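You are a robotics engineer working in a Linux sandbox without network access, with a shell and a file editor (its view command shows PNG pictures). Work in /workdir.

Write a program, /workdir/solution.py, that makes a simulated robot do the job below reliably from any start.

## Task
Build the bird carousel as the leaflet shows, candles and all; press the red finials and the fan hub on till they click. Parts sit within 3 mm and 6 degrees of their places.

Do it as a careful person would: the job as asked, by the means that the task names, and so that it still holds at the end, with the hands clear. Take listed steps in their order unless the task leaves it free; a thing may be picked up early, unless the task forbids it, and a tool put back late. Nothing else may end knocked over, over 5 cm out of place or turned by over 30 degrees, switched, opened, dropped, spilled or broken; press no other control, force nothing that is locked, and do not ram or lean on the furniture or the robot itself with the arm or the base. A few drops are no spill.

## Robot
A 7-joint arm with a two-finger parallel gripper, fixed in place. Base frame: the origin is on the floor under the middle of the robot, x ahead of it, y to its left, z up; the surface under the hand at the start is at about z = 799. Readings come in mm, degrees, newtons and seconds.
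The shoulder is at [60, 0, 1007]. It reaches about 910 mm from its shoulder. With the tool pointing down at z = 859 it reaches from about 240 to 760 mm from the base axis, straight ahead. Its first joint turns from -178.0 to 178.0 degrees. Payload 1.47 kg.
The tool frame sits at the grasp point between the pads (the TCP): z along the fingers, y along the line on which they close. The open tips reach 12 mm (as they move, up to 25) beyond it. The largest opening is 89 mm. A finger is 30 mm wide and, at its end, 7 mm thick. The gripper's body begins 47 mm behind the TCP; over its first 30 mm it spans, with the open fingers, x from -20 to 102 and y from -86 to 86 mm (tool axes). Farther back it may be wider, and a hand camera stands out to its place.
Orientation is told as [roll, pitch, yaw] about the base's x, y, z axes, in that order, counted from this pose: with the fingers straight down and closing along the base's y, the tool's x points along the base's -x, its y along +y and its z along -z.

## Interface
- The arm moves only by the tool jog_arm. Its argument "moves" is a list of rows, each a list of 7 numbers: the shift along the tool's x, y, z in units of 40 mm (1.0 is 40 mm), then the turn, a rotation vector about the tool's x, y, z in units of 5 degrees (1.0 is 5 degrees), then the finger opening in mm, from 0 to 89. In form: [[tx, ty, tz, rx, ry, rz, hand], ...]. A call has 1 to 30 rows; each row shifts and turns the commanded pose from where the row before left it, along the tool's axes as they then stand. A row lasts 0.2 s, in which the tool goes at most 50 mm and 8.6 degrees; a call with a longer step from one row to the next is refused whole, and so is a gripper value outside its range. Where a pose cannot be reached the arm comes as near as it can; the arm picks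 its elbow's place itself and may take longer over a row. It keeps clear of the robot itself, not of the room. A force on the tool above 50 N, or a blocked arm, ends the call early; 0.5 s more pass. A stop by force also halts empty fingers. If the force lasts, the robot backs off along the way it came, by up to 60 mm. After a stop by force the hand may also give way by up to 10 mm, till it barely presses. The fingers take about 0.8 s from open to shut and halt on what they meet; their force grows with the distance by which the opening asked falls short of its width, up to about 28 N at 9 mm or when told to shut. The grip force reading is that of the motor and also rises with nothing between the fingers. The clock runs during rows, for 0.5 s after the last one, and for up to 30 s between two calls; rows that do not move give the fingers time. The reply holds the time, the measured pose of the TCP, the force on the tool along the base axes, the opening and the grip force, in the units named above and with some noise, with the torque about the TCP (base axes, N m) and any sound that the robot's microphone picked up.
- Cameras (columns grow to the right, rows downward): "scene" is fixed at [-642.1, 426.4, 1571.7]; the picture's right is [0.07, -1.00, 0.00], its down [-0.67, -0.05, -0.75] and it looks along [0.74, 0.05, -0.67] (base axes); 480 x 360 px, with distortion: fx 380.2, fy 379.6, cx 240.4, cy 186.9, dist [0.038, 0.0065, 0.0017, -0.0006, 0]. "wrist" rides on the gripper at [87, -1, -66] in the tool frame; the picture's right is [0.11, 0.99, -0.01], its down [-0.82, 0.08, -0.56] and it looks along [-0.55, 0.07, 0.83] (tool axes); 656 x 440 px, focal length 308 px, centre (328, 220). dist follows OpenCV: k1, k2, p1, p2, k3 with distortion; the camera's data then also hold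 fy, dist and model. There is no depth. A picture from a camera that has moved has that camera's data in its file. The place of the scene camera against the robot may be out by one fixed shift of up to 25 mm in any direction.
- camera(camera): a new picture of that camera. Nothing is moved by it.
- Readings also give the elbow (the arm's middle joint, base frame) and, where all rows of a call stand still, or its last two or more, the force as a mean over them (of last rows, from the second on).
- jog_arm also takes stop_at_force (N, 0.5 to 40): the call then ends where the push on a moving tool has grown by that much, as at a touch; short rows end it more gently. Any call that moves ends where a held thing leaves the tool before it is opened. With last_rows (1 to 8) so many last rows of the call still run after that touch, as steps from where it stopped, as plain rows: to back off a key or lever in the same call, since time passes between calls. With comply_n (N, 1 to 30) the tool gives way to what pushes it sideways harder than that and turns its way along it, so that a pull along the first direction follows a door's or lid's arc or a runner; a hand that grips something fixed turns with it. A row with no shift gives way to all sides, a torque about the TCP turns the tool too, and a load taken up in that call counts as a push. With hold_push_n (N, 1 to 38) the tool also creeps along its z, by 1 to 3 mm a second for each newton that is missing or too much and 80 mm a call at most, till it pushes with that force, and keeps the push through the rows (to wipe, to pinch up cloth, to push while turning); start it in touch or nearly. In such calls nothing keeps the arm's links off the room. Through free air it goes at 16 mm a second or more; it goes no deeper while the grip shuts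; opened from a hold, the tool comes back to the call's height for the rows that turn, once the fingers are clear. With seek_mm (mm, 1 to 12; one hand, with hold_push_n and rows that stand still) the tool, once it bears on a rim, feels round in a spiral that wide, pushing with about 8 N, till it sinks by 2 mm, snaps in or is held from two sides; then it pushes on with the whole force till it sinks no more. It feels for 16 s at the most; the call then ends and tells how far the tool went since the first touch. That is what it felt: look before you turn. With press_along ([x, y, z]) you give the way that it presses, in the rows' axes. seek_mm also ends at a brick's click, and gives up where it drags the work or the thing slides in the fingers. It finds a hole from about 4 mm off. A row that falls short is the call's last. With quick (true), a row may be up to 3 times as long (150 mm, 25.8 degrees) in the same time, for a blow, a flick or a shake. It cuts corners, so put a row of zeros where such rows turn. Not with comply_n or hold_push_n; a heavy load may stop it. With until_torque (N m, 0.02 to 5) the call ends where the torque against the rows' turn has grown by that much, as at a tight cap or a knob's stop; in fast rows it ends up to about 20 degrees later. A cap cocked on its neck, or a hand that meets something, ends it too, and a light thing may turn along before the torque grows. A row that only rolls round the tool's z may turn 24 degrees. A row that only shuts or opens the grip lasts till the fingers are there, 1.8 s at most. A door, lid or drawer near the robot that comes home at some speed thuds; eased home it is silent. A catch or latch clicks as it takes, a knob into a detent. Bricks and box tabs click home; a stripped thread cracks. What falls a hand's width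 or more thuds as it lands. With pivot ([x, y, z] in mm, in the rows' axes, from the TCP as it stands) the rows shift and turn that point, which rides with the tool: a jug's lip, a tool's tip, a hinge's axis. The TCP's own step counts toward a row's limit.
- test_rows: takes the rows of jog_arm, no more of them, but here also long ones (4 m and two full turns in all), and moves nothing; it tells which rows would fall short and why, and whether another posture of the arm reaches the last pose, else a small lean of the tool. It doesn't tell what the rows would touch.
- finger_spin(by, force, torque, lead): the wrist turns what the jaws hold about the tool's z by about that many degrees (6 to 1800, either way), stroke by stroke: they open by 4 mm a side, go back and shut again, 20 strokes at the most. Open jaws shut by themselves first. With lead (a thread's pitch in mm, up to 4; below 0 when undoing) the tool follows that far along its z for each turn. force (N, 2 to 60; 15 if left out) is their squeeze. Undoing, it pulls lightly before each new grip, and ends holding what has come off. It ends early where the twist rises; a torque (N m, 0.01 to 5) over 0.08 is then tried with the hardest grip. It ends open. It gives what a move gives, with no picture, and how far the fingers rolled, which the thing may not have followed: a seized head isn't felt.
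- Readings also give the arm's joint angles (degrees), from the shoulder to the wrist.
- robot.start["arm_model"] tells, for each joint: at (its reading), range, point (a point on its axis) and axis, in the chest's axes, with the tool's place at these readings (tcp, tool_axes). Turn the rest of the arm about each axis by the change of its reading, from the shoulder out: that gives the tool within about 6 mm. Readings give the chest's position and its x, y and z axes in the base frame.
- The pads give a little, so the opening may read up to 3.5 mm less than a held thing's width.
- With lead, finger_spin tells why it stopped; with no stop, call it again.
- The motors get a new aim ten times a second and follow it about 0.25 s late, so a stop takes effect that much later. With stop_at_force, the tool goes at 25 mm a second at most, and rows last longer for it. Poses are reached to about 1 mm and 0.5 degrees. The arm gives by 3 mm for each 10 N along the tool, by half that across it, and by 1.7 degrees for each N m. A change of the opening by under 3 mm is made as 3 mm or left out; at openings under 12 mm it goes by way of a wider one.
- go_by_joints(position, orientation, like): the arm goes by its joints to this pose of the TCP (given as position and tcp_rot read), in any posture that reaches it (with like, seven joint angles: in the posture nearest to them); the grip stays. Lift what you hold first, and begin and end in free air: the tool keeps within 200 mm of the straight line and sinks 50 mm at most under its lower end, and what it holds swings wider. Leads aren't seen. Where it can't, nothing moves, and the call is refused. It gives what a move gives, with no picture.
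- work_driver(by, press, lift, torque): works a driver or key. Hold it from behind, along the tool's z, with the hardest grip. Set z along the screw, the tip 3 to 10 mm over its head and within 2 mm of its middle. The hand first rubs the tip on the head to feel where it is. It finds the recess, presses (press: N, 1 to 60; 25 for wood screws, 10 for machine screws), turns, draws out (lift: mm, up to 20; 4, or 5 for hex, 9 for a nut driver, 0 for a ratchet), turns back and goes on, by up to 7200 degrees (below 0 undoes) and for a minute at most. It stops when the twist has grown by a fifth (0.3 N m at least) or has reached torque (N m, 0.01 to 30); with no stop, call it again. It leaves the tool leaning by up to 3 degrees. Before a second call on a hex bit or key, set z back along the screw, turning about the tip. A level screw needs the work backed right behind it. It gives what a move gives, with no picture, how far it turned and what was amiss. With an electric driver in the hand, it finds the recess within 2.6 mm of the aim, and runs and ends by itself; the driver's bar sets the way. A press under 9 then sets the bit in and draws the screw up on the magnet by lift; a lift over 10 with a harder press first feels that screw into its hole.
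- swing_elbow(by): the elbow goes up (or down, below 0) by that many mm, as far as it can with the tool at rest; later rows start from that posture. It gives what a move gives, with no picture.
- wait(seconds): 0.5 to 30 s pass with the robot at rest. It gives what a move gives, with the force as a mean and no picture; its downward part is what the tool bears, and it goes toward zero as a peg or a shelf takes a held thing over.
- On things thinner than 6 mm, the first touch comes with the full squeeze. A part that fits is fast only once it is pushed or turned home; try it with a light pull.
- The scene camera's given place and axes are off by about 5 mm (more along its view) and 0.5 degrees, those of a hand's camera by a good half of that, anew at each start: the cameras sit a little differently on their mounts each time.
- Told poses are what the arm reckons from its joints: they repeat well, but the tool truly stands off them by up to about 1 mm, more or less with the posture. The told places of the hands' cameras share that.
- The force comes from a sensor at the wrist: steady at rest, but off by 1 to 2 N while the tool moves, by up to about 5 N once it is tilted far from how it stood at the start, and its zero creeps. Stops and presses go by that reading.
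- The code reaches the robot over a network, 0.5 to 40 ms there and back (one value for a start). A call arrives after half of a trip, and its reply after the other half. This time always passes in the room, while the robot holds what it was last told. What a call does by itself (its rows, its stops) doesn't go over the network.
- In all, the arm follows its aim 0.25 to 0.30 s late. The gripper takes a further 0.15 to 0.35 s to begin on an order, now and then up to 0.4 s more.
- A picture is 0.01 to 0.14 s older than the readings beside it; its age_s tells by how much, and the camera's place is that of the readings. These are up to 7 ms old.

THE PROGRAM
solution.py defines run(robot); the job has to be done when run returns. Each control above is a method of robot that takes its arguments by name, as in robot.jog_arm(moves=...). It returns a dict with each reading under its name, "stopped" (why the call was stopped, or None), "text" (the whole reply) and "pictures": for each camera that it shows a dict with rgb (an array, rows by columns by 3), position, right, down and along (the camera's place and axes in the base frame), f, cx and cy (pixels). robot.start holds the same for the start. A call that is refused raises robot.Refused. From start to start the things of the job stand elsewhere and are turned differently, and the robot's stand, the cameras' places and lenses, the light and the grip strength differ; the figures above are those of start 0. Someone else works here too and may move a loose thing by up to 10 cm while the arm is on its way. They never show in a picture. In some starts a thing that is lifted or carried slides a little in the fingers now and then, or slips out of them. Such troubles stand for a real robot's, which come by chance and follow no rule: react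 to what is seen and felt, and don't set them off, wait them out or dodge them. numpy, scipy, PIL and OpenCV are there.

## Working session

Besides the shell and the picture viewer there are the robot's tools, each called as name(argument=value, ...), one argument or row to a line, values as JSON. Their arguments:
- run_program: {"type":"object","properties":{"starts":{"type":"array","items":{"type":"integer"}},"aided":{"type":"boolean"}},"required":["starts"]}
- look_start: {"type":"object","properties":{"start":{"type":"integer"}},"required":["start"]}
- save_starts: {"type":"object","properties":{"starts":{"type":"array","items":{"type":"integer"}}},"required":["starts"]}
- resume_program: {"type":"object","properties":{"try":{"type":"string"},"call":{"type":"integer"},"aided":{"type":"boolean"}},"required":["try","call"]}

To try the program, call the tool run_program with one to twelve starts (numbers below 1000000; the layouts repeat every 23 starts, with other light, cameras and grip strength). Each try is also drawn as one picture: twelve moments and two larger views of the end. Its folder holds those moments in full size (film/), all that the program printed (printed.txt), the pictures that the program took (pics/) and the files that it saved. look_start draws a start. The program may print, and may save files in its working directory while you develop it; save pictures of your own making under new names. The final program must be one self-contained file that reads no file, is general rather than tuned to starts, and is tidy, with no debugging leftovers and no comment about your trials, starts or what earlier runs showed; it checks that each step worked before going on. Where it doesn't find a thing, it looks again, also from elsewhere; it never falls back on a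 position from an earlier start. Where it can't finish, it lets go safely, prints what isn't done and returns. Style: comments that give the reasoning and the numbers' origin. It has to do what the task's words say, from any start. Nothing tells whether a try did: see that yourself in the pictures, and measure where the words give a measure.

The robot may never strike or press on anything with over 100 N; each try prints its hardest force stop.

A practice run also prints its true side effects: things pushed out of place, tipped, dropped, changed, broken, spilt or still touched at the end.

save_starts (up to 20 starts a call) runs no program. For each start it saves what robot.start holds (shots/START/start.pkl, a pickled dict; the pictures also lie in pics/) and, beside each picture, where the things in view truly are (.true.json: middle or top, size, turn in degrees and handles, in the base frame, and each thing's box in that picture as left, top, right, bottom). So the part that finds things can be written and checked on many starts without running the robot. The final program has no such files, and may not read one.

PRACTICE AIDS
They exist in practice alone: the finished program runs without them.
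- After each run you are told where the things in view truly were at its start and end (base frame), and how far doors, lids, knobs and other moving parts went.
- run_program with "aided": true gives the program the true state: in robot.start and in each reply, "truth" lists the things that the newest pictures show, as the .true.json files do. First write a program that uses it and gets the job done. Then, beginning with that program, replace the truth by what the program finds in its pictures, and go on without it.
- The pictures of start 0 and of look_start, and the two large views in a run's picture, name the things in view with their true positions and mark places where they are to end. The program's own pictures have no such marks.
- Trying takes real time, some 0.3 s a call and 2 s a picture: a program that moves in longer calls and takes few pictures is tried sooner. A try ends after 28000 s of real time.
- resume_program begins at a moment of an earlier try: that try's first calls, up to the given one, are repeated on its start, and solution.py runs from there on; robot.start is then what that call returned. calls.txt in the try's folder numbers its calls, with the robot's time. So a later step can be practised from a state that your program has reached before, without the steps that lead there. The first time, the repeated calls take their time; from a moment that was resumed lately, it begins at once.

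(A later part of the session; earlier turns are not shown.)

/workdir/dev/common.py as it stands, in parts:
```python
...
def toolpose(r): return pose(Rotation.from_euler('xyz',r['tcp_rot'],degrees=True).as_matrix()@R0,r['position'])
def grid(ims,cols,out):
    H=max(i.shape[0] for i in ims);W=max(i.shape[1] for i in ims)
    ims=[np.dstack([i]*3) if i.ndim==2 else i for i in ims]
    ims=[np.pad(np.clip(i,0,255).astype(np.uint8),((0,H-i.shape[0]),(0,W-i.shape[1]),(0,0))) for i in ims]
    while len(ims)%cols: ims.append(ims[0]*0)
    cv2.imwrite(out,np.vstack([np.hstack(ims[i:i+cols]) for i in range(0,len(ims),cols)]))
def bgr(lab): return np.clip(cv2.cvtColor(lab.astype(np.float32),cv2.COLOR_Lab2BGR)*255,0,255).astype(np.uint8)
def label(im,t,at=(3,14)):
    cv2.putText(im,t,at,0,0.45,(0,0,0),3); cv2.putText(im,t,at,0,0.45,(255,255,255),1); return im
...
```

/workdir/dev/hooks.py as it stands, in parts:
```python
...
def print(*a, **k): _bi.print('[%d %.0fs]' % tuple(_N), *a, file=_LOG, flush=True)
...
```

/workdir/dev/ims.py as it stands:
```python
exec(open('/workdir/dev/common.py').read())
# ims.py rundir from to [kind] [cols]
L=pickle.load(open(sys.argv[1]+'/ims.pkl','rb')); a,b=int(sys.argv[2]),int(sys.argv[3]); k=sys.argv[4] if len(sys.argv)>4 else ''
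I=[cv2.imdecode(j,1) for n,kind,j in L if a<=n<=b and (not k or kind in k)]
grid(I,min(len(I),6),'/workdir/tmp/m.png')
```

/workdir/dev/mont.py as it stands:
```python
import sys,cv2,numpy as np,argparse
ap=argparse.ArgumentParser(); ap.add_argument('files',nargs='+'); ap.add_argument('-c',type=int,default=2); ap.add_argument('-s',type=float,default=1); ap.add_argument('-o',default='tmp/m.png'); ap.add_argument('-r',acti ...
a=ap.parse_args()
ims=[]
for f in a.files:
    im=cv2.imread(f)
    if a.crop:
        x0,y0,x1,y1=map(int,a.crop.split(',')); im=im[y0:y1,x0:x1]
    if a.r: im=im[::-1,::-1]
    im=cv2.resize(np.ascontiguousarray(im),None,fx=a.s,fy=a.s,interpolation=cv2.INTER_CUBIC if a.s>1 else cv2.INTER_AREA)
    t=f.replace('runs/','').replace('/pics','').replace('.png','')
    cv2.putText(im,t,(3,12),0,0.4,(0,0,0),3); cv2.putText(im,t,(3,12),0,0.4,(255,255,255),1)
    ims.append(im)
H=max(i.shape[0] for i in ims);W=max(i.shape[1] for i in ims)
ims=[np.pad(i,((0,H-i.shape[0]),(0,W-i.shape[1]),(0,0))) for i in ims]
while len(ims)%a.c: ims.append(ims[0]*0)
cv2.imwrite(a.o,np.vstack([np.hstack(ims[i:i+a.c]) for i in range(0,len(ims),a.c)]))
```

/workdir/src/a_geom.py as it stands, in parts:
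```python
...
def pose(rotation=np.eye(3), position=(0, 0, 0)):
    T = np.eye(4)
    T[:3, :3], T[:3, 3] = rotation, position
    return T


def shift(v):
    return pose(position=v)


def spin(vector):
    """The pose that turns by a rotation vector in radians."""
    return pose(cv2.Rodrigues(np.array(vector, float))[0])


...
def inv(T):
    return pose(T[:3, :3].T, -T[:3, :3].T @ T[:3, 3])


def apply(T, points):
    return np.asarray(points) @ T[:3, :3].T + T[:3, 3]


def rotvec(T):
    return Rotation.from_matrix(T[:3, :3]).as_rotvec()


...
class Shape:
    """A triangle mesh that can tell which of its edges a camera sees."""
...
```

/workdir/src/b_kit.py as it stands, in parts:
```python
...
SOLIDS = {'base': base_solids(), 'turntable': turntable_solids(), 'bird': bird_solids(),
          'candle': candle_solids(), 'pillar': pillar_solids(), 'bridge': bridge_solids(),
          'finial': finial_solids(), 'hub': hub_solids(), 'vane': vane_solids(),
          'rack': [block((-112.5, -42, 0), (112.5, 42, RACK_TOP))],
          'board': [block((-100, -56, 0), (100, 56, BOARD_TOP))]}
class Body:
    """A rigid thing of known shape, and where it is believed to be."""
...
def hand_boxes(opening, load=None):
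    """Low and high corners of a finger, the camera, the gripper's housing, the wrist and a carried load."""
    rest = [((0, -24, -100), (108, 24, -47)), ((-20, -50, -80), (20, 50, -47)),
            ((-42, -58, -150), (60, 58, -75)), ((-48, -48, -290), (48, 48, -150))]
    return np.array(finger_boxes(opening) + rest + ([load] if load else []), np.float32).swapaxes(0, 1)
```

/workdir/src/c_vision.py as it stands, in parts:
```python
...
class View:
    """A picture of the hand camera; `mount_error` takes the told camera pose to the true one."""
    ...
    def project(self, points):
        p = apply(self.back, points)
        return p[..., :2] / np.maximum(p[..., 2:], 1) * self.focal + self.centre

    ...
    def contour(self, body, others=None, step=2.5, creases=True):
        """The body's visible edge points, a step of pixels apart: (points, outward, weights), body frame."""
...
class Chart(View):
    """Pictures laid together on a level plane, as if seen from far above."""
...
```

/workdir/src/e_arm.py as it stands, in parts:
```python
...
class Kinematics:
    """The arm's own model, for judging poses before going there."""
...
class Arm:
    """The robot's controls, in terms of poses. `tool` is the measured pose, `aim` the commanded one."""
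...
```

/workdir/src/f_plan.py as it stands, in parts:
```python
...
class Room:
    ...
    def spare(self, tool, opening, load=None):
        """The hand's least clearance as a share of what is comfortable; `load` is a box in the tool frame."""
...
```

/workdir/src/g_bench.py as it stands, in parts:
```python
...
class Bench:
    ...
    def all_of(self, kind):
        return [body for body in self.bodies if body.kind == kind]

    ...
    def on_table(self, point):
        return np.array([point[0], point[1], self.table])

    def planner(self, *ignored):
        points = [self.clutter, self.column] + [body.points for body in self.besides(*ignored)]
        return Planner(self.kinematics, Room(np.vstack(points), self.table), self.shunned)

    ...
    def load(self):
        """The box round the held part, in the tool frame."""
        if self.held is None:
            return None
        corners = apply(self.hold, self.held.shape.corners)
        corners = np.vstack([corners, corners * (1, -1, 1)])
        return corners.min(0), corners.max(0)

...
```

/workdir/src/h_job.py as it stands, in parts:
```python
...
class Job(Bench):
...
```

```bash
cd /workdir; grep -v -e search -e SNAP -e 'refit base' -e refit_held runs/015_start1/log.txt | grep -v 'refit ' | cut -c1-170; tail -32 runs/015_start3/log.txt | grep -v '^  '| cut -c1-200
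```

```text
[30 30s] calibrate 6 [329.85 368.2  801.8 ] z[0. 0. 1.] yaw 135.4 scale 1.0812 [-0.09 -1.46 -0.18] [-0.11 -0.31  0.14] match 0.62
[59 65s] calibrate 10 [328.51 368.39 807.35] z[0. 0. 1.] yaw 135.5 scale 1.0806 [-1.7  -0.84 -5.69] [-0.1  -0.25  0.04] match 0.61
[59 65s] PLAN 0.3s seat grasp [  0.     0.   177.16] z[ 0.  0. -1.] yaw 180.0 w 6.4 costs 0.0 0.0 -0.0 lean 0 0 open 18 [  9.  30.   0.  73.   0.  77. 152.] [ 54.  -4.   
[69 103s] took turntable gap 6.2 width 6.4 off [ 0.1  -0.29  1.05]
[82 123s] lower turntable 0 [0. 0.] before [-0.23  0.08 16.86] after [0.17 0.18 0.06] entry 14.0 False
[82 123s] short 0.06176790560414247
[86 127s] PLAN 0.8s seat grasp [21.03  0.   34.33] z[-0.5   0.   -0.87] yaw 180.0 w 18.2 costs 1.8 2.3 5.5 lean 30 30 open 18 [ 39.  45.   0.  75. -31.  71. 118.] [ 68.  
[86 127s] PLAN 2.6s seat grasp [21.03  0.   34.33] z[-0.5   0.   -0.87] yaw 0.0 w 18.2 costs 1.8 0.4 1.4 lean 30 30 open 18 [ 64. -14.   0. 157. -45.  45. -58.] [ 68.  17
[94 142s] took bird gap 17.9 width 18.2 off [-0.01  0.18  0.09]
[107 159s] lower bird 0 [0. 0.] before [-0.09  0.35 11.29] after [-0.39  0.95 -0.31] entry 8.6 False
[107 159s] short -0.31371966878464264
[111 163s] PLAN 0.8s seat grasp [22.53  0.   36.93] z[-0.5   0.   -0.87] yaw 180.0 w 18.2 costs 3.0 2.1 4.7 lean 30 30 open 18 [ 39.  45.   0.  74. -31.  72. 118.] [  38.
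[120 178s] took bird gap 17.9 width 18.2 off [0.08 0.49 0.08]
[135 200s] lower bird 0 [0. 0.] before [-1.13  0.11 11.3 ] after [-1.43  0.31  0.7 ] entry 8.6 False
[135 200s] short 0.6959717572485715
[139 204s] PLAN 1.0s seat grasp [-3.41  0.   58.1 ] z[ 0.26  0.   -0.97] yaw 180.0 w 13.8 costs 0.0 0.2 0.1 lean 15 15 open 18 [14. 38.  0. 79. 13. 72. 50.] [ 42.  18.   
[148 219s] took candle gap 14.0 width 13.8 off [-0.38 -0.44 -0.77]
[161 236s] lower candle 0 [0. 0.] before [ 0.7  -0.89 16.66] after [ 0.32 -0.19 11.36] entry 14.0 True
[167 243s] lower candle 1 [0. 0.] before [-0.07 -0.23 18.4 ] after [-0.14 -0.14  8.7 ] entry 14.0 True
[168 245s] push 6 False [402.7 374.6 886.6] 0
[169 247s] push 12 True [402.7 374.4 885.8] 0
[169 247s] short 0.7153805953778374
[173 251s] PLAN 1.0s seat grasp [-3.41  0.   58.1 ] z[ 0.26  0.   -0.97] yaw 180.0 w 13.8 costs 0.0 0.4 0.1 lean 15 15 open 18 [ 25.   6.   0. 131.  10.  29. 153.] [ 44. 
[182 265s] took candle gap 14.0 width 13.8 off [-0.46  0.48 -0.06]
[194 281s] lower candle 0 [0. 0.] before [-0.23  0.04 17.18] after [-0.42  0.04  6.18] entry 14.0 True
[195 283s] push 6 True [323.2 294.7 885. ] 0
[195 283s] short 0.1849030642345042
[199 287s] PLAN 0.4s seat grasp [ 0.    0.   58.55] z[ 0.  0. -1.] yaw 180.0 w 13.8 costs 0.0 0.3 0.1 lean 0 0 open 18 [ 16.  23.   0. 103.   0.  54. 106.] [  61.   -4.  
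[207 300s] took candle gap 13.7 width 13.8 off [0.26 0.51 0.62]
[218 317s] lower candle 0 [0. 0.] before [ 0.17  0.12 16.78] after [-0.53  0.12 13.88] entry 14.0 True
[224 323s] lower candle 1 [0. 0.] before [ 0.06 -0.3  17.21] after [-0.24 -0.   13.91] entry 14.0 True
[228 327s] lower candle 2 [0.7 0. ] before [ 0.66 -0.13 17.01] after [ 0.16 -0.23 15.02] entry 14.0 True
[233 332s] lower candle 3 [0.35 0.61] before [ 1.84  0.87 16.99] after [ 1.64  0.97 16.29] entry 14.0 True
[237 339s] lower candle 4 [-0.35  0.61] before [-0.44  0.49 17.22] after [-1.14  0.48  2.11] entry 14.0 True
[238 340s] push 6 True [259.3 362.4 885. ] 0
[239 342s] push 12 True [259.4 362.6 885. ] 0
[239 342s] short 2.1385921264919716
[243 346s] PLAN 0.4s seat grasp [-3.41  0.   58.1 ] z[ 0.26  0.   -0.97] yaw 180.0 w 13.8 costs 0.0 0.3 0.1 lean 15 15 open 18 [ 18.  12.   0. 123.  16.  35. 129.] [58. 2
[252 363s] took candle gap 13.7 width 13.8 off [-0.08 -1.11 -0.19]
[265 383s] lower candle 0 [0. 0.] before [ 0.38  0.41 17.15] after [0.08 0.61 0.35] entry 14.0 True
[265 383s] short 0.34893554913116986
[269 387s] PLAN 0.5s seat grasp [  0.     0.   113.04] z[ 0.  0. -1.] yaw 180.0 w 17.1 costs 0.0 0.1 0.1 lean 0 0 open 18 [  24.   22.    0.   95.   -0.   63. -154.] [ 45
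[277 401s] took pillar gap 17.2 width 17.1 off [0.09 0.51 0.53]
[290 423s] lower pillar 0 [0. 0.] before [ 0.28 -0.64 16.91] after [-0.17  0.6   0.11] entry 13.0 False
[290 423s] short 0.10584462690655982
[294 426s] PLAN 0.4s seat grasp [  0.     0.   113.04] z[ 0.  0. -1.] yaw 180.0 w 17.1 costs 0.0 0.0 0.1 lean 0 0 open 18 [  28.   18.    0.  101.   -0.   61. -152.] [ 62
[303 443s] took pillar gap 17.2 width 17.1 off [0.16 0.52 0.62]
[316 460s] lower pillar 0 [0. 0.] before [-1.46 -0.21 15.47] after [-0.75 -0.58 -0.13] entry 13.0 False
[316 460s] short -0.1320142803207318
[320 464s] PLAN 0.1s seat grasp [25.93  0.   29.11] z[ 0.  0. -1.] yaw 0.0 w 23.8 costs 0.2 0.2 0.0 lean 0 0 open 18 [ 12.   0.   0. 140.  -0.  39.  56.] [ 57.  -2.   0. 
[329 478s] took bridge gap 24.2 width 23.8 off [-0.43 -0.56  0.22]
[338 488s] bridge [ 0.04 -0.21 41.04] [-0.59  0.36 21.52] 0.15947399870569257 127.19972934630296
[342 497s] lower bridge 0 [0. 0.] before [ 0.94 -0.94 24.06] after [ 0.34 -0.64  1.46] entry 20.9 False
[346 505s] lower bridge 0 [0. 0.] before [ 0.58 -0.79 25.56] after [ 1.05 -0.65  3.11] entry 21.6 True
[347 507s] push 6 True [310.3 386.3 972.6] 0
[347 507s] short 0.4220514032074334
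[351 511s] PLAN 7.3s seat grasp [14.34  0.   27.07] z[-0.97  0.   -0.26] yaw 0.0 w 20.1 costs 1.4 0.6 2.2 lean 33 73 open 18 [  7.  38.   0.  87.  14.  86. 135.] [ 13.   
[359 533s] Traceback (most recent call last):
  File "solution.py", line 1760, in run
    try: b.build(_snap)
         ~~~~~~~^^^^^^^
  File "solution.py", line 1673, in build
    self.take(part, plan)
    ~~~~~~~~~^^^^^^^^^^^^
  File "solution.py", line 1528, in take
    raise Trouble(f'the hand met something on its way to a {part.kind}')
<run_path>.Trouble: the hand met something on its way to a finial

[359 533s] real 534.8960423469543 cpu 68.246637059
[338 480s] short -0.12228391608539368
[339 480s]    refit_held bridge m 0.79 d [-0.03 -0.08  0.01] r [-0.01  0.14 -0.02] -> [342.67 317.62 943.15] z[-0.01 -0.01  1.  ] yaw 138.0
[339 480s]    refit_held bridge m 0.79 d [-0.04 -0.08  0.02] r [-0.02  0.14 -0.02] -> [342.66 317.62 943.13] z[-0.01 -0.01  1.  ] yaw 138.0
[342 484s]    refit base m 0.83 d [-0.12  0.27 -0.19] r [-0.   -0.    0.01] -> [341.86 317.34 807.74] z[-0.  0.  1.] yaw 138.1
[342 484s]    refit base m 0.84 d [-0.01  0.01 -0.08] r [-0.   -0.   -0.02] -> [341.85 317.35 807.65] z[-0.  0.  1.] yaw 138.1
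[342 484s]    refit bridge m 0.91 d [ 0.89 -0.2   0.08] r [ 0.19 -0.18 -0.07] -> [342.72 317.3  943.14] z[-0. -0.  1.] yaw 138.0
[342 484s] SNAP
[342 484s] PLAN 7.6s seat grasp [-18.07   0.    22.75] z[1. 0. 0.] yaw 180.0 w 20.0 costs 1.4 0.1 3.2 lean 15 89 open 18 [ 10.  40.   0.  83. -17.  61.  19.] [ 95.  13.   0. 132. -75.  99. 148.]
[349 499s]    refit finial m 0.84 d [0.1  0.11 0.08] r [-0.    0.01  0.63] -> [657.36  53.97 817.82] z[1. 0. 0.] yaw 71.6
[351 504s] took finial gap 19.8 width 20.0 off [ 0.31  0.07 -0.21]
[353 506s]    refit_held finial m 0.77 d [ 0.   -0.08 -0.06] r [ 0.   -0.19  0.01] -> [657.39  54.33 861.96] z[ 1.  0. -0.] yaw 132.3
[353 506s]    refit_held finial m 0.78 d [ 0.63 -0.05 -0.65] r [0.   0.94 0.  ] -> [658.02  54.38 862.28] z[1.   0.01 0.02] yaw 7.1
[362 517s]    refit_held finial m 0.77 d [-0.01 -0.12 -0.05] r [ 0.   -0.14  0.03] -> [291.63 363.43 999.87] z[ 0.01 -0.04  1.  ] yaw 3.0
[362 517s]    refit_held finial m 0.78 d [ 0.38 -0.1  -0.43] r [0.   0.58 0.01] -> [ 291.42  363.43 1000.27] z[-0.   -0.04  1.  ] yaw 3.0
[362 517s]    refit base m 0.59 d [-0.2   0.34 -0.01] r [ 0.   -0.   -1.51] -> [341.66 317.69 807.64] z[-0.  0.  1.] yaw 136.6
[362 517s]    refit pillar m 0.36 d [-0.08 -1.14  0.07] r [ 0.13 -0.02  0.  ] -> [290.54 368.29 828.09] z[ 0.01 -0.04  1.  ] yaw -133.5
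[362 517s] Traceback (most recent call last):
<run_path>.Trouble: the pillar is not where it was

[362 517s] real 526.8010849952698 cpu 74.444671398
[362 517s] SNAP
```

```bash
cd /workdir && grep -A3 'refit finial' runs/015_start1/log.txt | head -3| cut -c1-200; grep 'pillar' runs/015_start3/log.txt | grep -v held | cut -c1-170; cat > tmp/t2.py <<'EOF'
exec(open('/workdir/dev/common.py').read())
calls=pickle.load(open(sys.argv[1]+'/calls.pkl','rb'))
last=None
for n,name,k,d in calls:
    if name=='camera': continue
    m=toolpose(d)
    if name=='jog_arm' and last is not None and int(sys.argv[2])<=n<=int(sys.argv[3]):
        a=last
        for r in k['moves']: a=a@shift(np.array(r[:3])*40)@spin(np.radians(np.array(r[3:6])*5))
        print(n,'cmd',(a-last)[:3,3].round(2),np.degrees(rotvec(a@inv(last))).round(2),'got',(m-last)[:3,3].round(1),np.degrees(rotvec(m@inv(last))).round(1),d['position'],d['ft_force'],'S' if d['stopped'] else '')
    last=m
EOF
python3 tmp/t2.py runs/015_start1 131 135;python3 tmp/t2.py runs/015_start1 157 169; python3 tmp/t2.py runs/015_start1 214 239;  python3 tmp/t2.py runs/015_start1 357 360; python3 dev/ims.py runs/015_start3 353 362
```

```text
[358 530s]    refit finial m 0.67 d [-0.26 -0.23 -0.24] r [ 0.   -0.01  0.23] -> [514.09 102.98 817.1 ] z[0.73 0.68 0.  ] yaw 71.0
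[359 533s] Traceback (most recent call last):
  File "solution.py", line 1760, in run
[28 26s] search pillar r110 0.7s ['0.68 [635. 169. 880.] t0', '0.65 [600. 207. 880.] t0']
[60 65s] search pillar r110 0.7s ['0.67 [636. 169. 881.] t0', '0.65 [601. 208. 881.] t0']
[260 370s]    refit pillar m 0.81 d [-0.58 -0.75  0.08] r [ 0.07 -0.08  0.  ] -> [635.18 168.57 812.7 ] z[-0. -0.  1.] yaw 2.8
[262 375s] took pillar gap 17.1 width 17.0 off [-0.09  0.5  -0.13]
[276 393s] lower pillar 0 [0. 0.] before [ 0.66 -0.25 16.21] after [ 0.36 -0.75 -0.29] entry 12.9 False
[280 397s]    refit pillar m 0.70 d [ 1.56 -2.54 -0.03] r [-2.09 -1.43 -0.  ] -> [396.37 266.42 827.77] z[-0.03  0.04  1.  ] yaw 33.1
[287 404s]    refit pillar m 0.82 d [-0.1  -0.3  -0.03] r [ 0.22  0.06 -0.  ] -> [600.67 207.35 812.57] z[ 0. -0.  1.] yaw 5.4
[289 409s] took pillar gap 16.7 width 17.0 off [-0.84  0.65 -0.97]
[302 427s] lower pillar 0 [0. 0.] before [ 2.11  0.19 15.76] after [ 1.81  0.28 12.56] entry 12.9 True
[308 435s] lower pillar 1 [0. 0.] before [ 0.19  0.59 16.32] after [ 0.19  0.79 -0.48] entry 12.9 True
[312 438s]    refit pillar m 0.61 d [ 0.07  2.78 -0.02] r [ 2.45  0.25 -0.  ] -> [290.59 368.79 827.81] z[ 0.   -0.04  1.  ] yaw -132.0
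[330 462s]    refit pillar m 0.61 d [-2.79  1.    0.02] r [ 0.98  2.42 -0.01] -> [390.73 268.27 828.34] z[0.02 0.02 1.  ] yaw 33.1
[330 462s]    refit pillar m 0.66 d [-0.27 -0.93 -0.01] r [-0.44  0.6  -0.  ] -> [289.59 367.3  828.25] z[ 0.01 -0.03  1.  ] yaw -132.0
[362 517s]    refit pillar m 0.36 d [-0.08 -1.14  0.07] r [ 0.13 -0.02  0.  ] -> [290.54 368.29 828.09] z[ 0.01 -0.04  1.  ] yaw -133.5
<run_path>.Trouble: the pillar is not where it was
132 cmd [  0.45  -0.3  -32.25] [-0.07  0.3   0.3 ] got [  0.1  -0.5 -32.8] [-0.1  0.1  0. ] [323.2, 330.6, 901.9] [0.2, 0.5, 0.1] 
133 cmd [-0.49  0.44 -0.1 ] [-0.58 -0.67 -0.18] got [-0.1  0.1  0.2] [-0.4 -0.6 -0. ] [323.1, 330.7, 902.1] [0.1, 0.5, 0.0] 
134 cmd [-0.1  0.1  0.2] [-0.4  -0.08 -0.05] got [-0.1  0.1  0. ] [-0.5  0.  -0. ] [323.0, 330.8, 902.1] [0.1, 0.3, 0.0] 
135 cmd [ -0.     0.01 -11.3 ] [0. 0. 0.] got [ -0.3   0.2 -10.6] [0. 0. 0.] [322.7, 331.0, 891.5] [0.2, 0.4, 0.6] 
158 cmd [ -0.02   0.3  -32.37] [ 0.01  0.13 -0.  ] got [  0.3   0.3 -32.3] [-0.1  0.   0. ] [403.2, 373.6, 901.9] [0.3, 0.1, 0.0] 
159 cmd [ 0.61  0.24 -0.38] [-0.14  0.4   0.07] got [0.2 0.  0. ] [ 0.   0.4 -0.1] [403.4, 373.6, 901.9] [0.2, 0.2, 0.0] 
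160 cmd [-0.8  0.  -0. ] [ 0.   -0.59 -0.07] got [-0.2  0.   0. ] [-0.  -0.4  0.1] [403.2, 373.6, 901.9] [0.2, 0.3, 0.2] 
161 cmd [ -0.03  -0.   -17.66] [0. 0. 0.] got [-0.4  0.6 -5.3] [ 0.1 -0.  -0. ] [402.8, 374.2, 896.6] [0.1, 0.7, -1.1] S
162 cmd [0. 0. 6.] [0. 0. 0.] got [0.7 0.  7.1] [-0.1  0.   0. ] [403.5, 374.2, 903.7] [0.1, -0.1, -0.2] 
164 cmd [-0.39  0.3  -0.45] [-0.04 -0.13 -0.06] got [-1.   0.1 -0.2] [0. 0. 0.] [402.5, 374.3, 903.5] [0.1, 0.3, 0.0] 
165 cmd [ 0.09 -0.2   0.35] [-0.05  0.15  0.09] got [0. 0. 0.] [0. 0. 0.] [402.5, 374.3, 903.5] [0.1, 0.2, 0.1] 
166 cmd [0. 0. 0.] [0. 0. 0.] got [0. 0. 0.] [0. 0. 0.] [402.5, 374.3, 903.5] [0.0, 0.3, 0.0] 
167 cmd [  0.    0.  -19.4] [0. 0. 0.] got [-0.1  0.  -9.7] [ 0.1 -0.  -0. ] [402.4, 374.3, 893.8] [0.3, 1.3, -0.6] S
168 cmd [ -0.   0. -11.] [0. 0. 0.] got [ 0.3  0.3 -7.2] [ 0.   0.1 -0. ] [402.7, 374.6, 886.6] [-1.0, 0.1, 4.3] 
169 cmd [  0.  -0. -14.] [0. 0. 0.] got [ 0.  -0.2 -0.8] [0.1 0.1 0.1] [402.7, 374.4, 885.8] [-0.1, 0.6, 0.9] S
215 cmd [ -0.27 -70.01 -24.98] [0. 0. 0.] got [ -0.8 -69.8 -24.5] [-0.1 -0.  -0.1] [259.5, 362.2, 931.9] [0.0, 0.5, -0.3] 
217 cmd [  0.07  -0.34 -31.46] [ 0.02 -0.05  0.05] got [  0.5  -0.2 -32.2] [0. 0. 0.] [260.0, 362.0, 899.7] [0.2, 0.5, 0.0] 
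218 cmd [ -0.    -0.03 -17.78] [0. 0. 0.] got [-0.6  0.  -2.9] [-0.   0.1 -0. ] [259.4, 362.0, 896.8] [-0.4, 0.1, -0.4] S
219 cmd [0. 0. 3.] [0. 0. 0.] got [0.2 0.1 3.5] [ 0.1 -0.1 -0. ] [259.6, 362.1, 900.3] [0.1, 0.4, -0.1] 
221 cmd [ 0.45 -0.25  0.14] [ 0.08 -0.17  0.02] got [ 0.   0.  -0.2] [-0.1 -0.   0. ] [259.6, 362.1, 900.1] [-0.1, 0.4, 0.0] 
222 cmd [-0.25  0.35  0.16] [-0.58 -0.43 -0.02] got [ 0.2  0.  -0.1] [-0.4 -0.5  0. ] [259.8, 362.1, 900.0] [0.0, 0.4, -0.4] 
223 cmd [ 0.2  0.  -0.1] [0.1  0.5  0.01] got [ 0.2 -0.1  0.1] [-0.1  0.5  0. ] [260.0, 362.0, 900.1] [0.1, 0.4, -0.2] 
224 cmd [  0.    -0.03 -18.21] [0. 0. 0.] got [-0.3  0.3 -3.3] [0. 0. 0.] [259.7, 362.3, 896.8] [-0.3, 0.4, -0.7] S
225 cmd [0. 0. 3.] [0. 0. 0.] got [0.  0.  3.3] [0. 0. 0.] [259.7, 362.3, 900.1] [-0.1, 0.1, -0.4] 
226 cmd [ 0.85 -0.55  0.14] [ 0.58 -0.07  0.  ] got [ 1.  -1.  -0.2] [0.5 0.  0.1] [260.7, 361.3, 899.9] [0.1, 0.2, 0.1] 
227 cmd [ 0.15 -0.45 -0.04] [0.42 0.07 0.08] got [ 0.  -0.1  0. ] [ 0.5  0.1 -0. ] [260.7, 361.2, 899.9] [-0.1, 0.2, 0.0] 
228 cmd [ -0.03  -0.   -18.01] [0. 0. 0.] got [-0.4 -0.1 -2. ] [-0.   0.1 -0. ] [260.3, 361.1, 897.9] [-1.4, 0.4, 0.1] S
229 cmd [0. 0. 2.] [0. 0. 0.] got [1.1 0.1 2.1] [ 0.1 -0.2 -0. ] [261.4, 361.2, 900.0] [0.0, 0.4, -0.1] 
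230 cmd [-0.1   1.25  0.04] [-0.42 -0.28 -0.06] got [-0.2  0.9 -0.2] [ 0.  -0.5 -0. ] [261.2, 362.1, 899.8] [0.0, 0.3, -0.3] 
231 cmd [ 0.   -0.25 -0.15] [0.03 0.08 0.05] got [0.1 0.  0.1] [0. 0. 0.] [261.3, 362.1, 899.9] [0.1, -0.2, -0.2] 
232 cmd [ 0.1 -0.   0.1] [0. 0. 0.] got [0. 0. 0.] [0. 0. 0.] [261.3, 362.1, 899.9] [-0.3, 0.2, -0.1] 
233 cmd [  0.16   0.16 -17.99] [0. 0. 0.] got [-0.2  0.1 -0.7] [0. 0. 0.] [261.1, 362.2, 899.2] [-0.1, 0.3, 0.4] S
234 cmd [0. 0. 1.] [0. 0. 0.] got [-0.1 -0.1  1. ] [0. 0. 0.] [261.0, 362.1, 900.2] [0.0, 0.3, -0.2] 
235 cmd [-1.6   0.15 -0.26] [-0.53  0.42 -0.05] got [-1.3 -0.3  0.1] [-0.8  0.7  0. ] [259.7, 361.8, 900.3] [0.0, 0.3, -0.3] 
236 cmd [0.2  0.45 0.35] [-0.28  0.27  0.08] got [ 0.   0.7 -0.2] [0. 0. 0.] [259.7, 362.5, 900.1] [-0.1, 0.3, 0.0] 
237 cmd [  0.    -0.   -18.22] [0. 0. 0.] got [ -0.8  -0.1 -15.1] [ 0.1 -0.1 -0. ] [258.9, 362.4, 885.0] [0.6, 0.4, 0.6] S
238 cmd [  0.   0. -11.] [0. 0. 0.] got [0.4 0.  0. ] [-0.1  0.5  0. ] [259.3, 362.4, 885.0] [0.5, 0.3, 0.4] S
239 cmd [  0.   0. -14.] [0. 0. 0.] got [0.1 0.2 0. ] [-0.1 -0.   0. ] [259.4, 362.6, 885.0] [-0.1, 0.0, 0.5] S
357 cmd [ 28.2  -39.88 -56.03] [0. 0. 0.] got [ 28.2 -39.9 -56.5] [ 0.2  0.1 -0. ] [572.4, 105.4, 884.3] [0.6, 1.2, 0.1] 
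359 cmd [-34.1   11.74 -54.46] [ 0.   -0.01  0.23] got [-26.6   9.5 -41.6] [-0.1 -0.2 -0.1] [545.8, 114.9, 842.7] [-0.3, 1.2, 1.5] S
```

View /workdir/tmp/m.png

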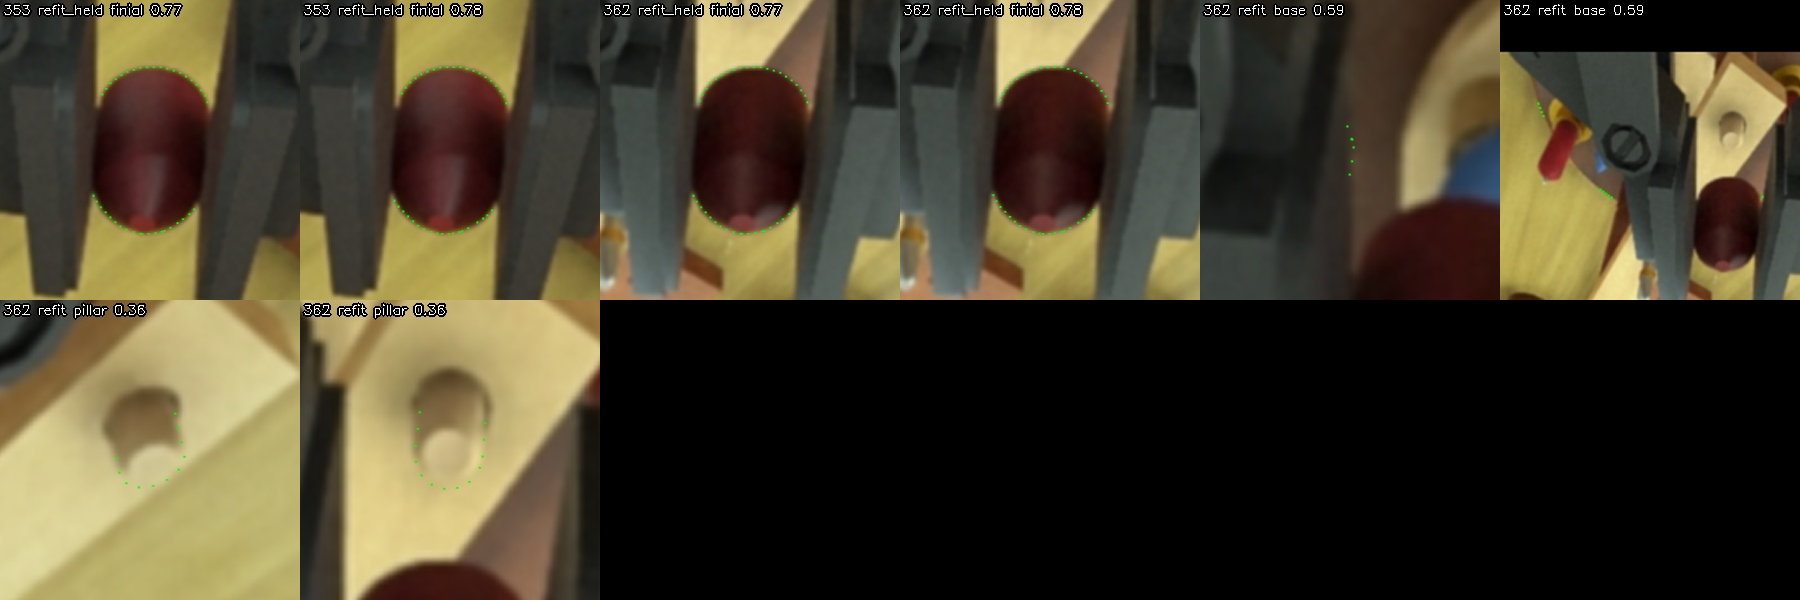

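```bash
cd /workdir && awk -F'[][ ]' '$2>=204 && $2<=243' runs/015_start1/log.txt | grep -v 'base' | cut -c1-150; grep 'PLAN 7' runs/015_start1/log.txt; ls runs/015_start1/pics | tail -4; ls runs/015_start1/film; python3 dev/mont.py -r $(ls runs/015_start1/pics/*wrist.png | tail -2)
```

```text
[205 295s]    refit candle m 0.75 d [-0.02 -0.14  0.02] r [-0.18 -0.13 -0.  ] -> [596.35 157.09 812.06] z[0. 0. 1.] yaw 0.1
[207 300s] took candle gap 13.7 width 13.8 off [0.26 0.51 0.62]
[209 302s]    refit_held candle m 0.65 d [-0.27 -0.   -0.06] r [-0.   -0.71 -0.01] -> [596.22 158.11 857.67] z[ 0.   -0.01  1.  ] yaw -0.2
[209 302s]    refit_held candle m 0.72 d [ 1.66 -0.13 -1.97] r [ 0.01 -2.37 -0.01] -> [596.35 157.08 859.62] z[ 0.   -0.04  1.  ] yaw -0.2
[216 313s]    refit_held candle m 0.79 d [ 0.01 -0.08 -0.  ] r [0.02 0.01 0.01] -> [257.38 361.52 876.22] z[-0.  0.  1.] yaw -89.4
[216 313s]    refit_held candle m 0.79 d [ 0.2  -0.08 -0.19] r [ 0.02 -0.14  0.01] -> [257.28 361.51 876.41] z[-0.01  0.    1.  ] yaw -89.4
[218 317s] lower candle 0 [0. 0.] before [ 0.17  0.12 16.78] after [-0.53  0.12 13.88] entry 14.0 True
[220 318s]    refit_held candle m 0.75 d [ 0.01 -0.04 -0.01] r [ 0.    0.07 -0.01] -> [257.5  361.7  844.57] z[-0.  0.  1.] yaw -89.4
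[220 318s]    refit_held candle m 0.74 d [ 0.33 -0.07 -0.33] r [ 0.   -0.17 -0.01] -> [257.32 361.68 844.89] z[-0.01  0.    1.  ] yaw -89.4
[224 323s] lower candle 1 [0. 0.] before [ 0.06 -0.3  17.21] after [-0.24 -0.   13.91] entry 14.0 True
[228 327s] lower candle 2 [0.7 0. ] before [ 0.66 -0.13 17.01] after [ 0.16 -0.23 15.02] entry 14.0 True
[233 332s] lower candle 3 [0.35 0.61] before [ 1.84  0.87 16.99] after [ 1.64  0.97 16.29] entry 14.0 True
[237 339s] lower candle 4 [-0.35  0.61] before [-0.44  0.49 17.22] after [-1.14  0.48  2.11] entry 14.0 True
[238 340s] push 6 True [259.3 362.4 885. ] 0
[239 342s] push 12 True [259.4 362.6 885. ] 0
[239 342s] short 2.1385921264919716
[240 342s]    refit_held candle m 0.42 d [ 0.19 -0.07  0.03] r [-0.01  0.54 -0.  ] -> [256.27 361.81 829.49] z[0.02 0.01 1.  ] yaw -89.4
[240 342s]    refit_held candle m 0.54 d [-1.64  0.15 -0.71] r [-0.19 -5.16 -0.09] -> [261.22 362.19 830.24] z[-0.08  0.    1.  ] yaw -89.3
[243 346s]    refit candle m 0.65 d [2.29 0.54 0.04] r [-0.44  1.22  0.  ] -> [259.22 361.96 827.2 ] z[0.02 0.01 1.  ] yaw -89.4
[243 346s] SNAP
[243 346s] PLAN 0.4s seat grasp [-3.41  0.   58.1 ] z[ 0.26  0.   -0.97] yaw 180.0 w 13.8 costs 0.0 0.3 0.1 lean 15 15 open 18 [ 18.  12.   0. 123.  1
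[351 511s] PLAN 7.3s seat grasp [14.34  0.   27.07] z[-0.97  0.   -0.26] yaw 0.0 w 20.1 costs 1.4 0.6 2.2 lean 33 73 open 18 [  7.  38.   0.  87.  14.  86. 135.] [ 13.   9.   0. 124.  66.  90.  44.]
397_wrist.json
397_wrist.png
399_wrist.json
399_wrist.png
00_0s.png
01_24s.png
02_51s.png
03_95s.png
04_123s.png
05_157s.png
06_187s.png
07_236s.png
08_292s.png
09_363s.png
10_450s.png
11_533s.png
```

View /workdir/runs/015_start1/film.png

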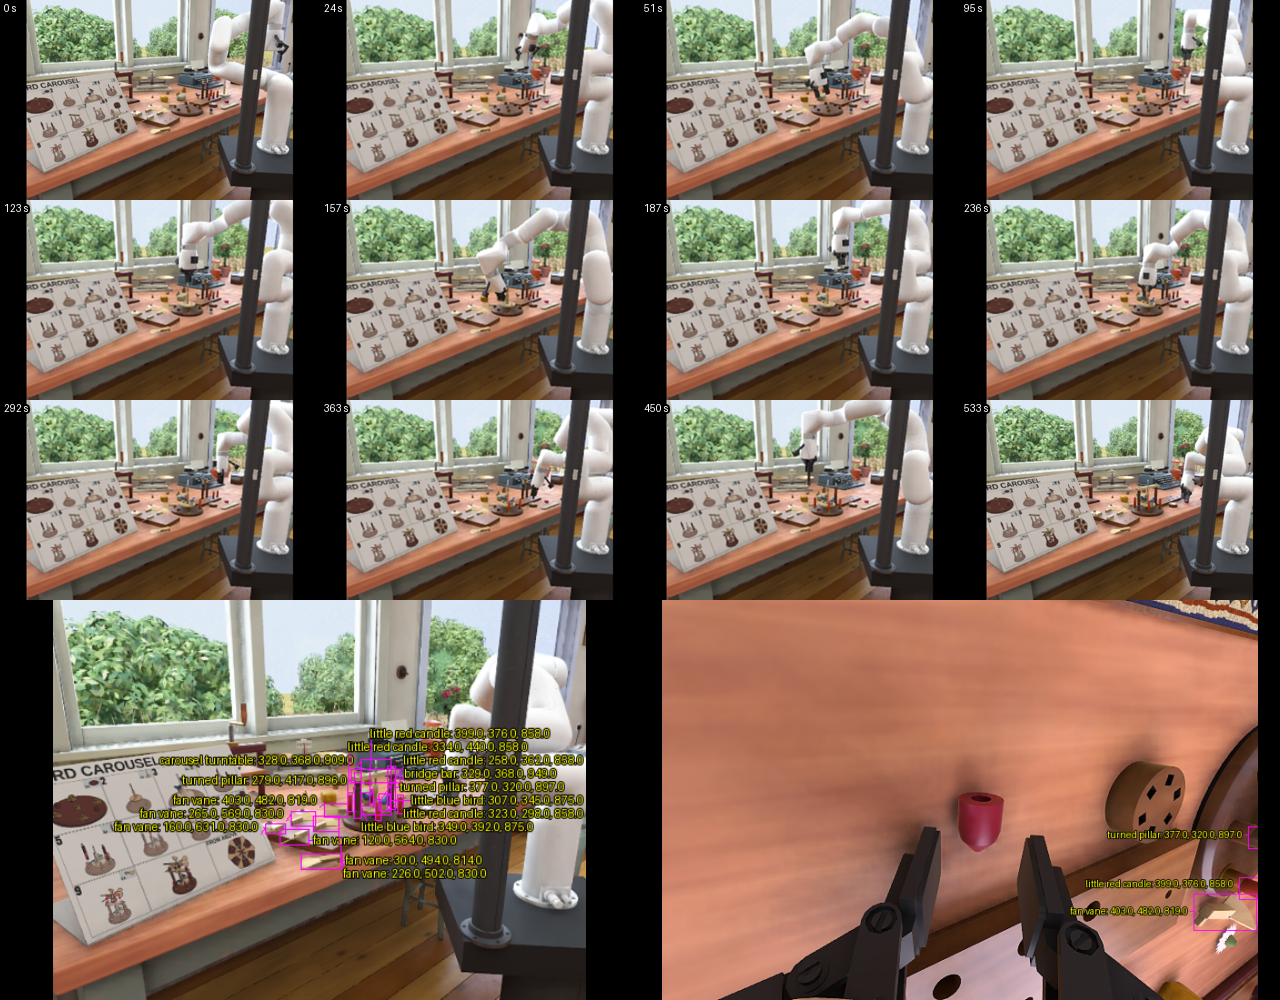

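```bash
cd /workdir && grep -e 'search rack' -e 'search board' runs/015_start*/log.txt; cat > dev/thaw.py <<'EOF'
exec(open('/workdir/dev/common.py').read())
cv2.setNumThreads(1)
def thaw(folder,n=None):
    folder='/workdir/runs/'+folder
    ns=sorted(int(g.split('snap')[-1][:-4]) for g in glob.glob(folder+'/snap*.pkl'))
    n=ns[0] if n is None else ns[-1] if n<0 else n
    f = pickle.load(open('%s/snap%d.pkl' % (folder, n), 'rb'))
    b = Job.__new__(Job); b.__dict__.update(f['d']); b.arm = Arm.__new__(Arm); b.arm.__dict__.update(f['arm'])
    b.kinematics = Kinematics.__new__(Kinematics); b.kinematics.__dict__.update(f['kin'])
    b.shapes = {k: Shape(v, b.scale) for k, v in SOLIDS.items()}; b.bodies = [Body(k, b.shapes[k], T) for k, T, _ in f['bodies']]
    for x, (_, _, p) in zip(b.bodies, f['bodies']): x.parent = None if p is None else b.bodies[p]
    b.built = [b.bodies[i] for i in f['built']]; b.base = b.built[0]; b.held = None if f['held'] is None else b.bodies[f['held']]
    ov = max(k for k in (int(g.split('overview')[-1][:-4]) for g in glob.glob(folder + '/overview*.pkl')) if k <= n)
    b.overview = [View(*a, b.mount_error) for a in pickle.load(open('%s/overview%d.pkl' % (folder, ov), 'rb'))]
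    return b
def plan_view(b,mid=None,radius=420,k=2,text=''):
    mid=np.array([350,300,0.]) if mid is None else mid
    c=Chart(b.overview,b.on_table(mid)+12*Z,radius); im=cv2.resize(bgr(c.lab),None,fx=k,fy=k)
    def dots(P,col):
        for p in c.project(P): cv2.circle(im,tuple(int((a+.5)*k) for a in p),0,col,-1)
    dots(b.clutter,(255,0,255))
    for x in b.bodies: dots(apply(x.pose,c.contour(x,None,1.0,False)[0]),(0,255,0))
    return label(im,text)
EOF
cat > tmp/t.py <<'EOF'
exec(open('/workdir/dev/thaw.py').read())
grid([plan_view(thaw(f)) for f in ('015_start1','015_start3')],2,'tmp/m.png')
EOF
python3 tmp/t.py
```

```text
runs/015_start1/log.txt:[59 65s] search rack r110 0.9s ['0.64 [534. 241. 817.] t0']
runs/015_start1/log.txt:[59 65s] search board r110 0.8s ['0.58 [174. 532. 817.] t0']
runs/015_start3/log.txt:[60 65s] search rack r110 0.9s ['0.78 [584. 188. 816.] t0']
runs/015_start3/log.txt:[60 65s] search board r110 0.8s ['0.82 [179. 488. 817.] t0']
```

View /workdir/tmp/m.png

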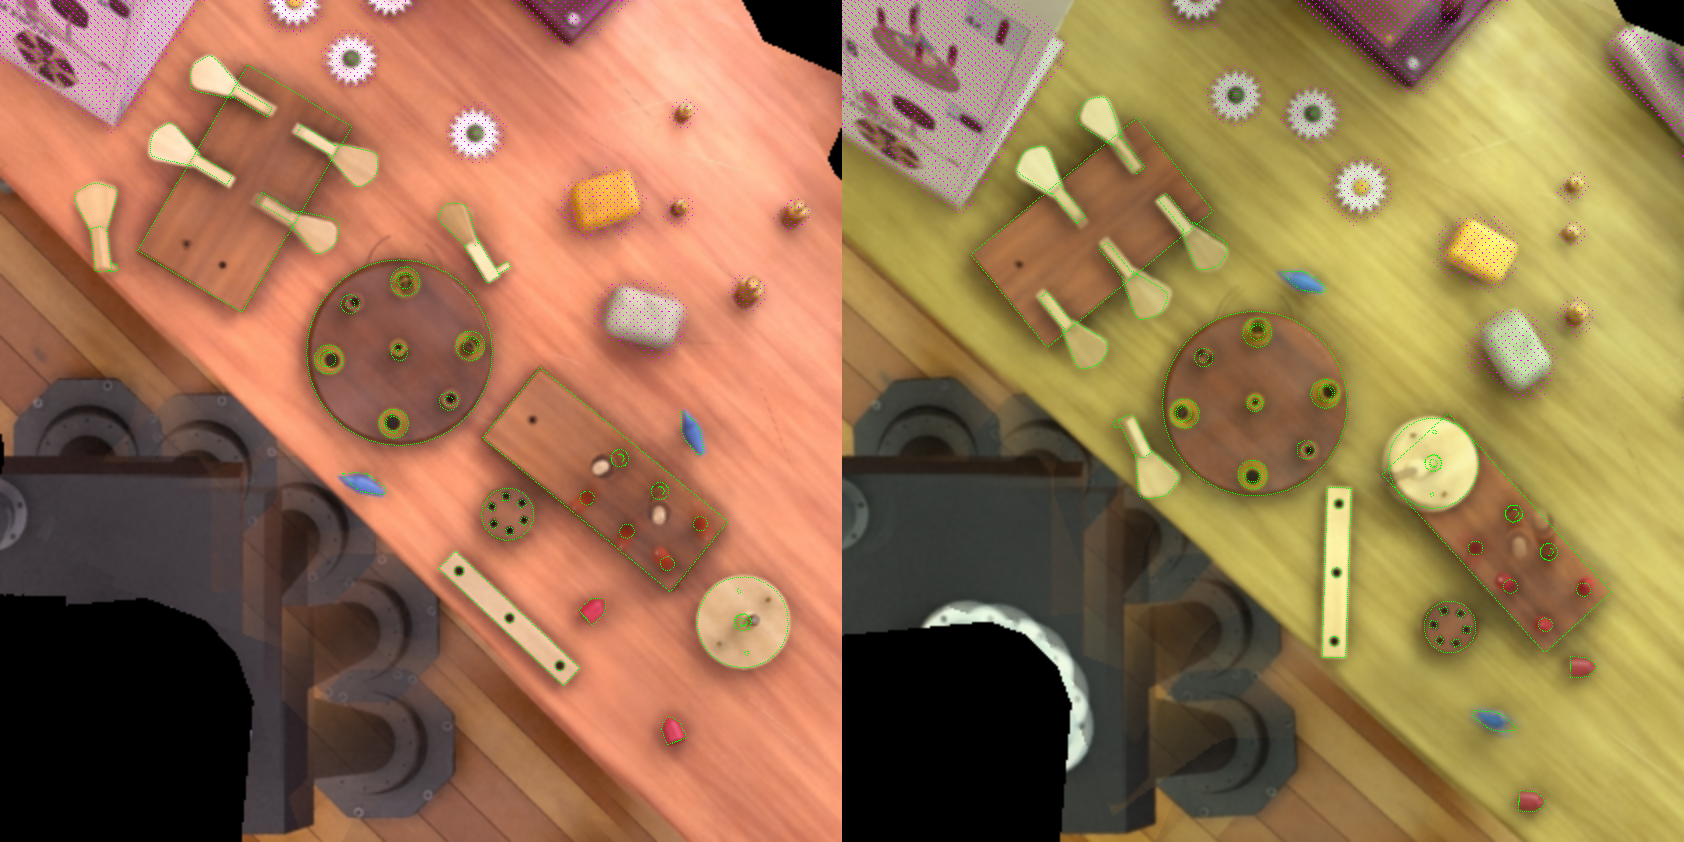

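```bash
cd /workdir && cat > tmp/t.py <<'EOF'
exec(open('/workdir/dev/thaw.py').read())
b=thaw('015_start1',-1); T=b.arm.tool; print(b.arm.opening,b.arm.gap,b.table)
rack=b.all_of('rack')[0]
lo,hi=hand_boxes(b.arm.gap)
for k in range(2):
  for sg in (1,-1):
    C=np.array([(x,y*sg,hi[k][2]) for x in (lo[k][0],hi[k][0]) for y in (lo[k][1],hi[k][1])])
    print(k,sg,apply(inv(rack.pose)@T,C).round(1).tolist())
print(rack.shape.high, b.planner(b.all_of('finial')[0],b.all_of('finial')[1]).room.spare(T,b.arm.gap))
calls=pickle.load(open('runs/015_start1/calls.pkl','rb')); print(calls[-1][3]['text'])
b=thaw('015_start3')
for x in b.bodies:
    if x.kind in('turntable','candle','pillar','vane'): print(x.kind,(x.pose[2,3]-b.table)/b.scale)
EOF
python3 tmp/t.py; grep 'refit turntable' runs/015_start3/log.txt | head -1
```

```text
38.09888379696395 37.4 807.3508931100661
0 1 [[-60.7, 78.1, 21.3], [-54.5, 77.3, 25.0], [-60.6, 107.4, 28.0], [-54.4, 106.5, 31.7]]
0 -1 [[-92.7, 82.6, 2.5], [-98.8, 83.4, -1.1], [-92.6, 111.8, 9.2], [-98.7, 112.7, 5.6]]
1 1 [[-60.9, 81.8, 36.4], [-56.6, 81.3, 39.0], [-60.8, 97.4, 40.0], [-56.5, 96.9, 42.5]]
1 -1 [[-104.9, 88.0, 10.5], [-109.1, 88.6, 8.0], [-104.8, 103.6, 14.1], [-109.1, 104.1, 11.6]]
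[121.57  45.38  18.37] 2.4994934626988004
time: 532.8
position: [545.8, 114.9, 842.7]
tcp_rot: [31.0, 12.8, 50.4]
ft_force: [-0.3, 1.2, 1.5]
torque: [-0.09, 0.07, 0.07]
finger_gap: 37.4
finger_force: 0.0
joint angles: [9.2, 38.0, -3.5, 84.4, 15.7, 88.6, 134.2]
elbow: [279.1, 31.9, 1205.9]
joints allow a turn about the tool's z of: [50.0, -350.0]
chest position: [-0.0, 0.1, 1007.1]
chest axes: [[1.0, 0.0, 0.0], [0.0, 1.0, 0.0], [0.0, 0.0, 1.0]]
stopped in row 14: the force on the tool changed by as much as was asked; the commanded pose now lies on the row's line, as far along as the tool got
turntable 4.574448048384027
candle 3.610183966337838
candle 4.085805103294205
candle 3.561494759612689
candle 3.859164263723018
pillar 4.728755171167688
pillar 4.701370760378956
vane 19.041902617658256
vane 18.860816186565735
vane 19.469030112292376
vane 18.85963723201632
vane 12.471148642073365
vane 19.081414545546483
[66 91s]    refit turntable m 0.70 d [ 0.31 -0.05 -0.05] r [0.02 0.07 0.81] -> [520.64 257.88 812.41] z[-0. -0.  1.] yaw -1.6
```

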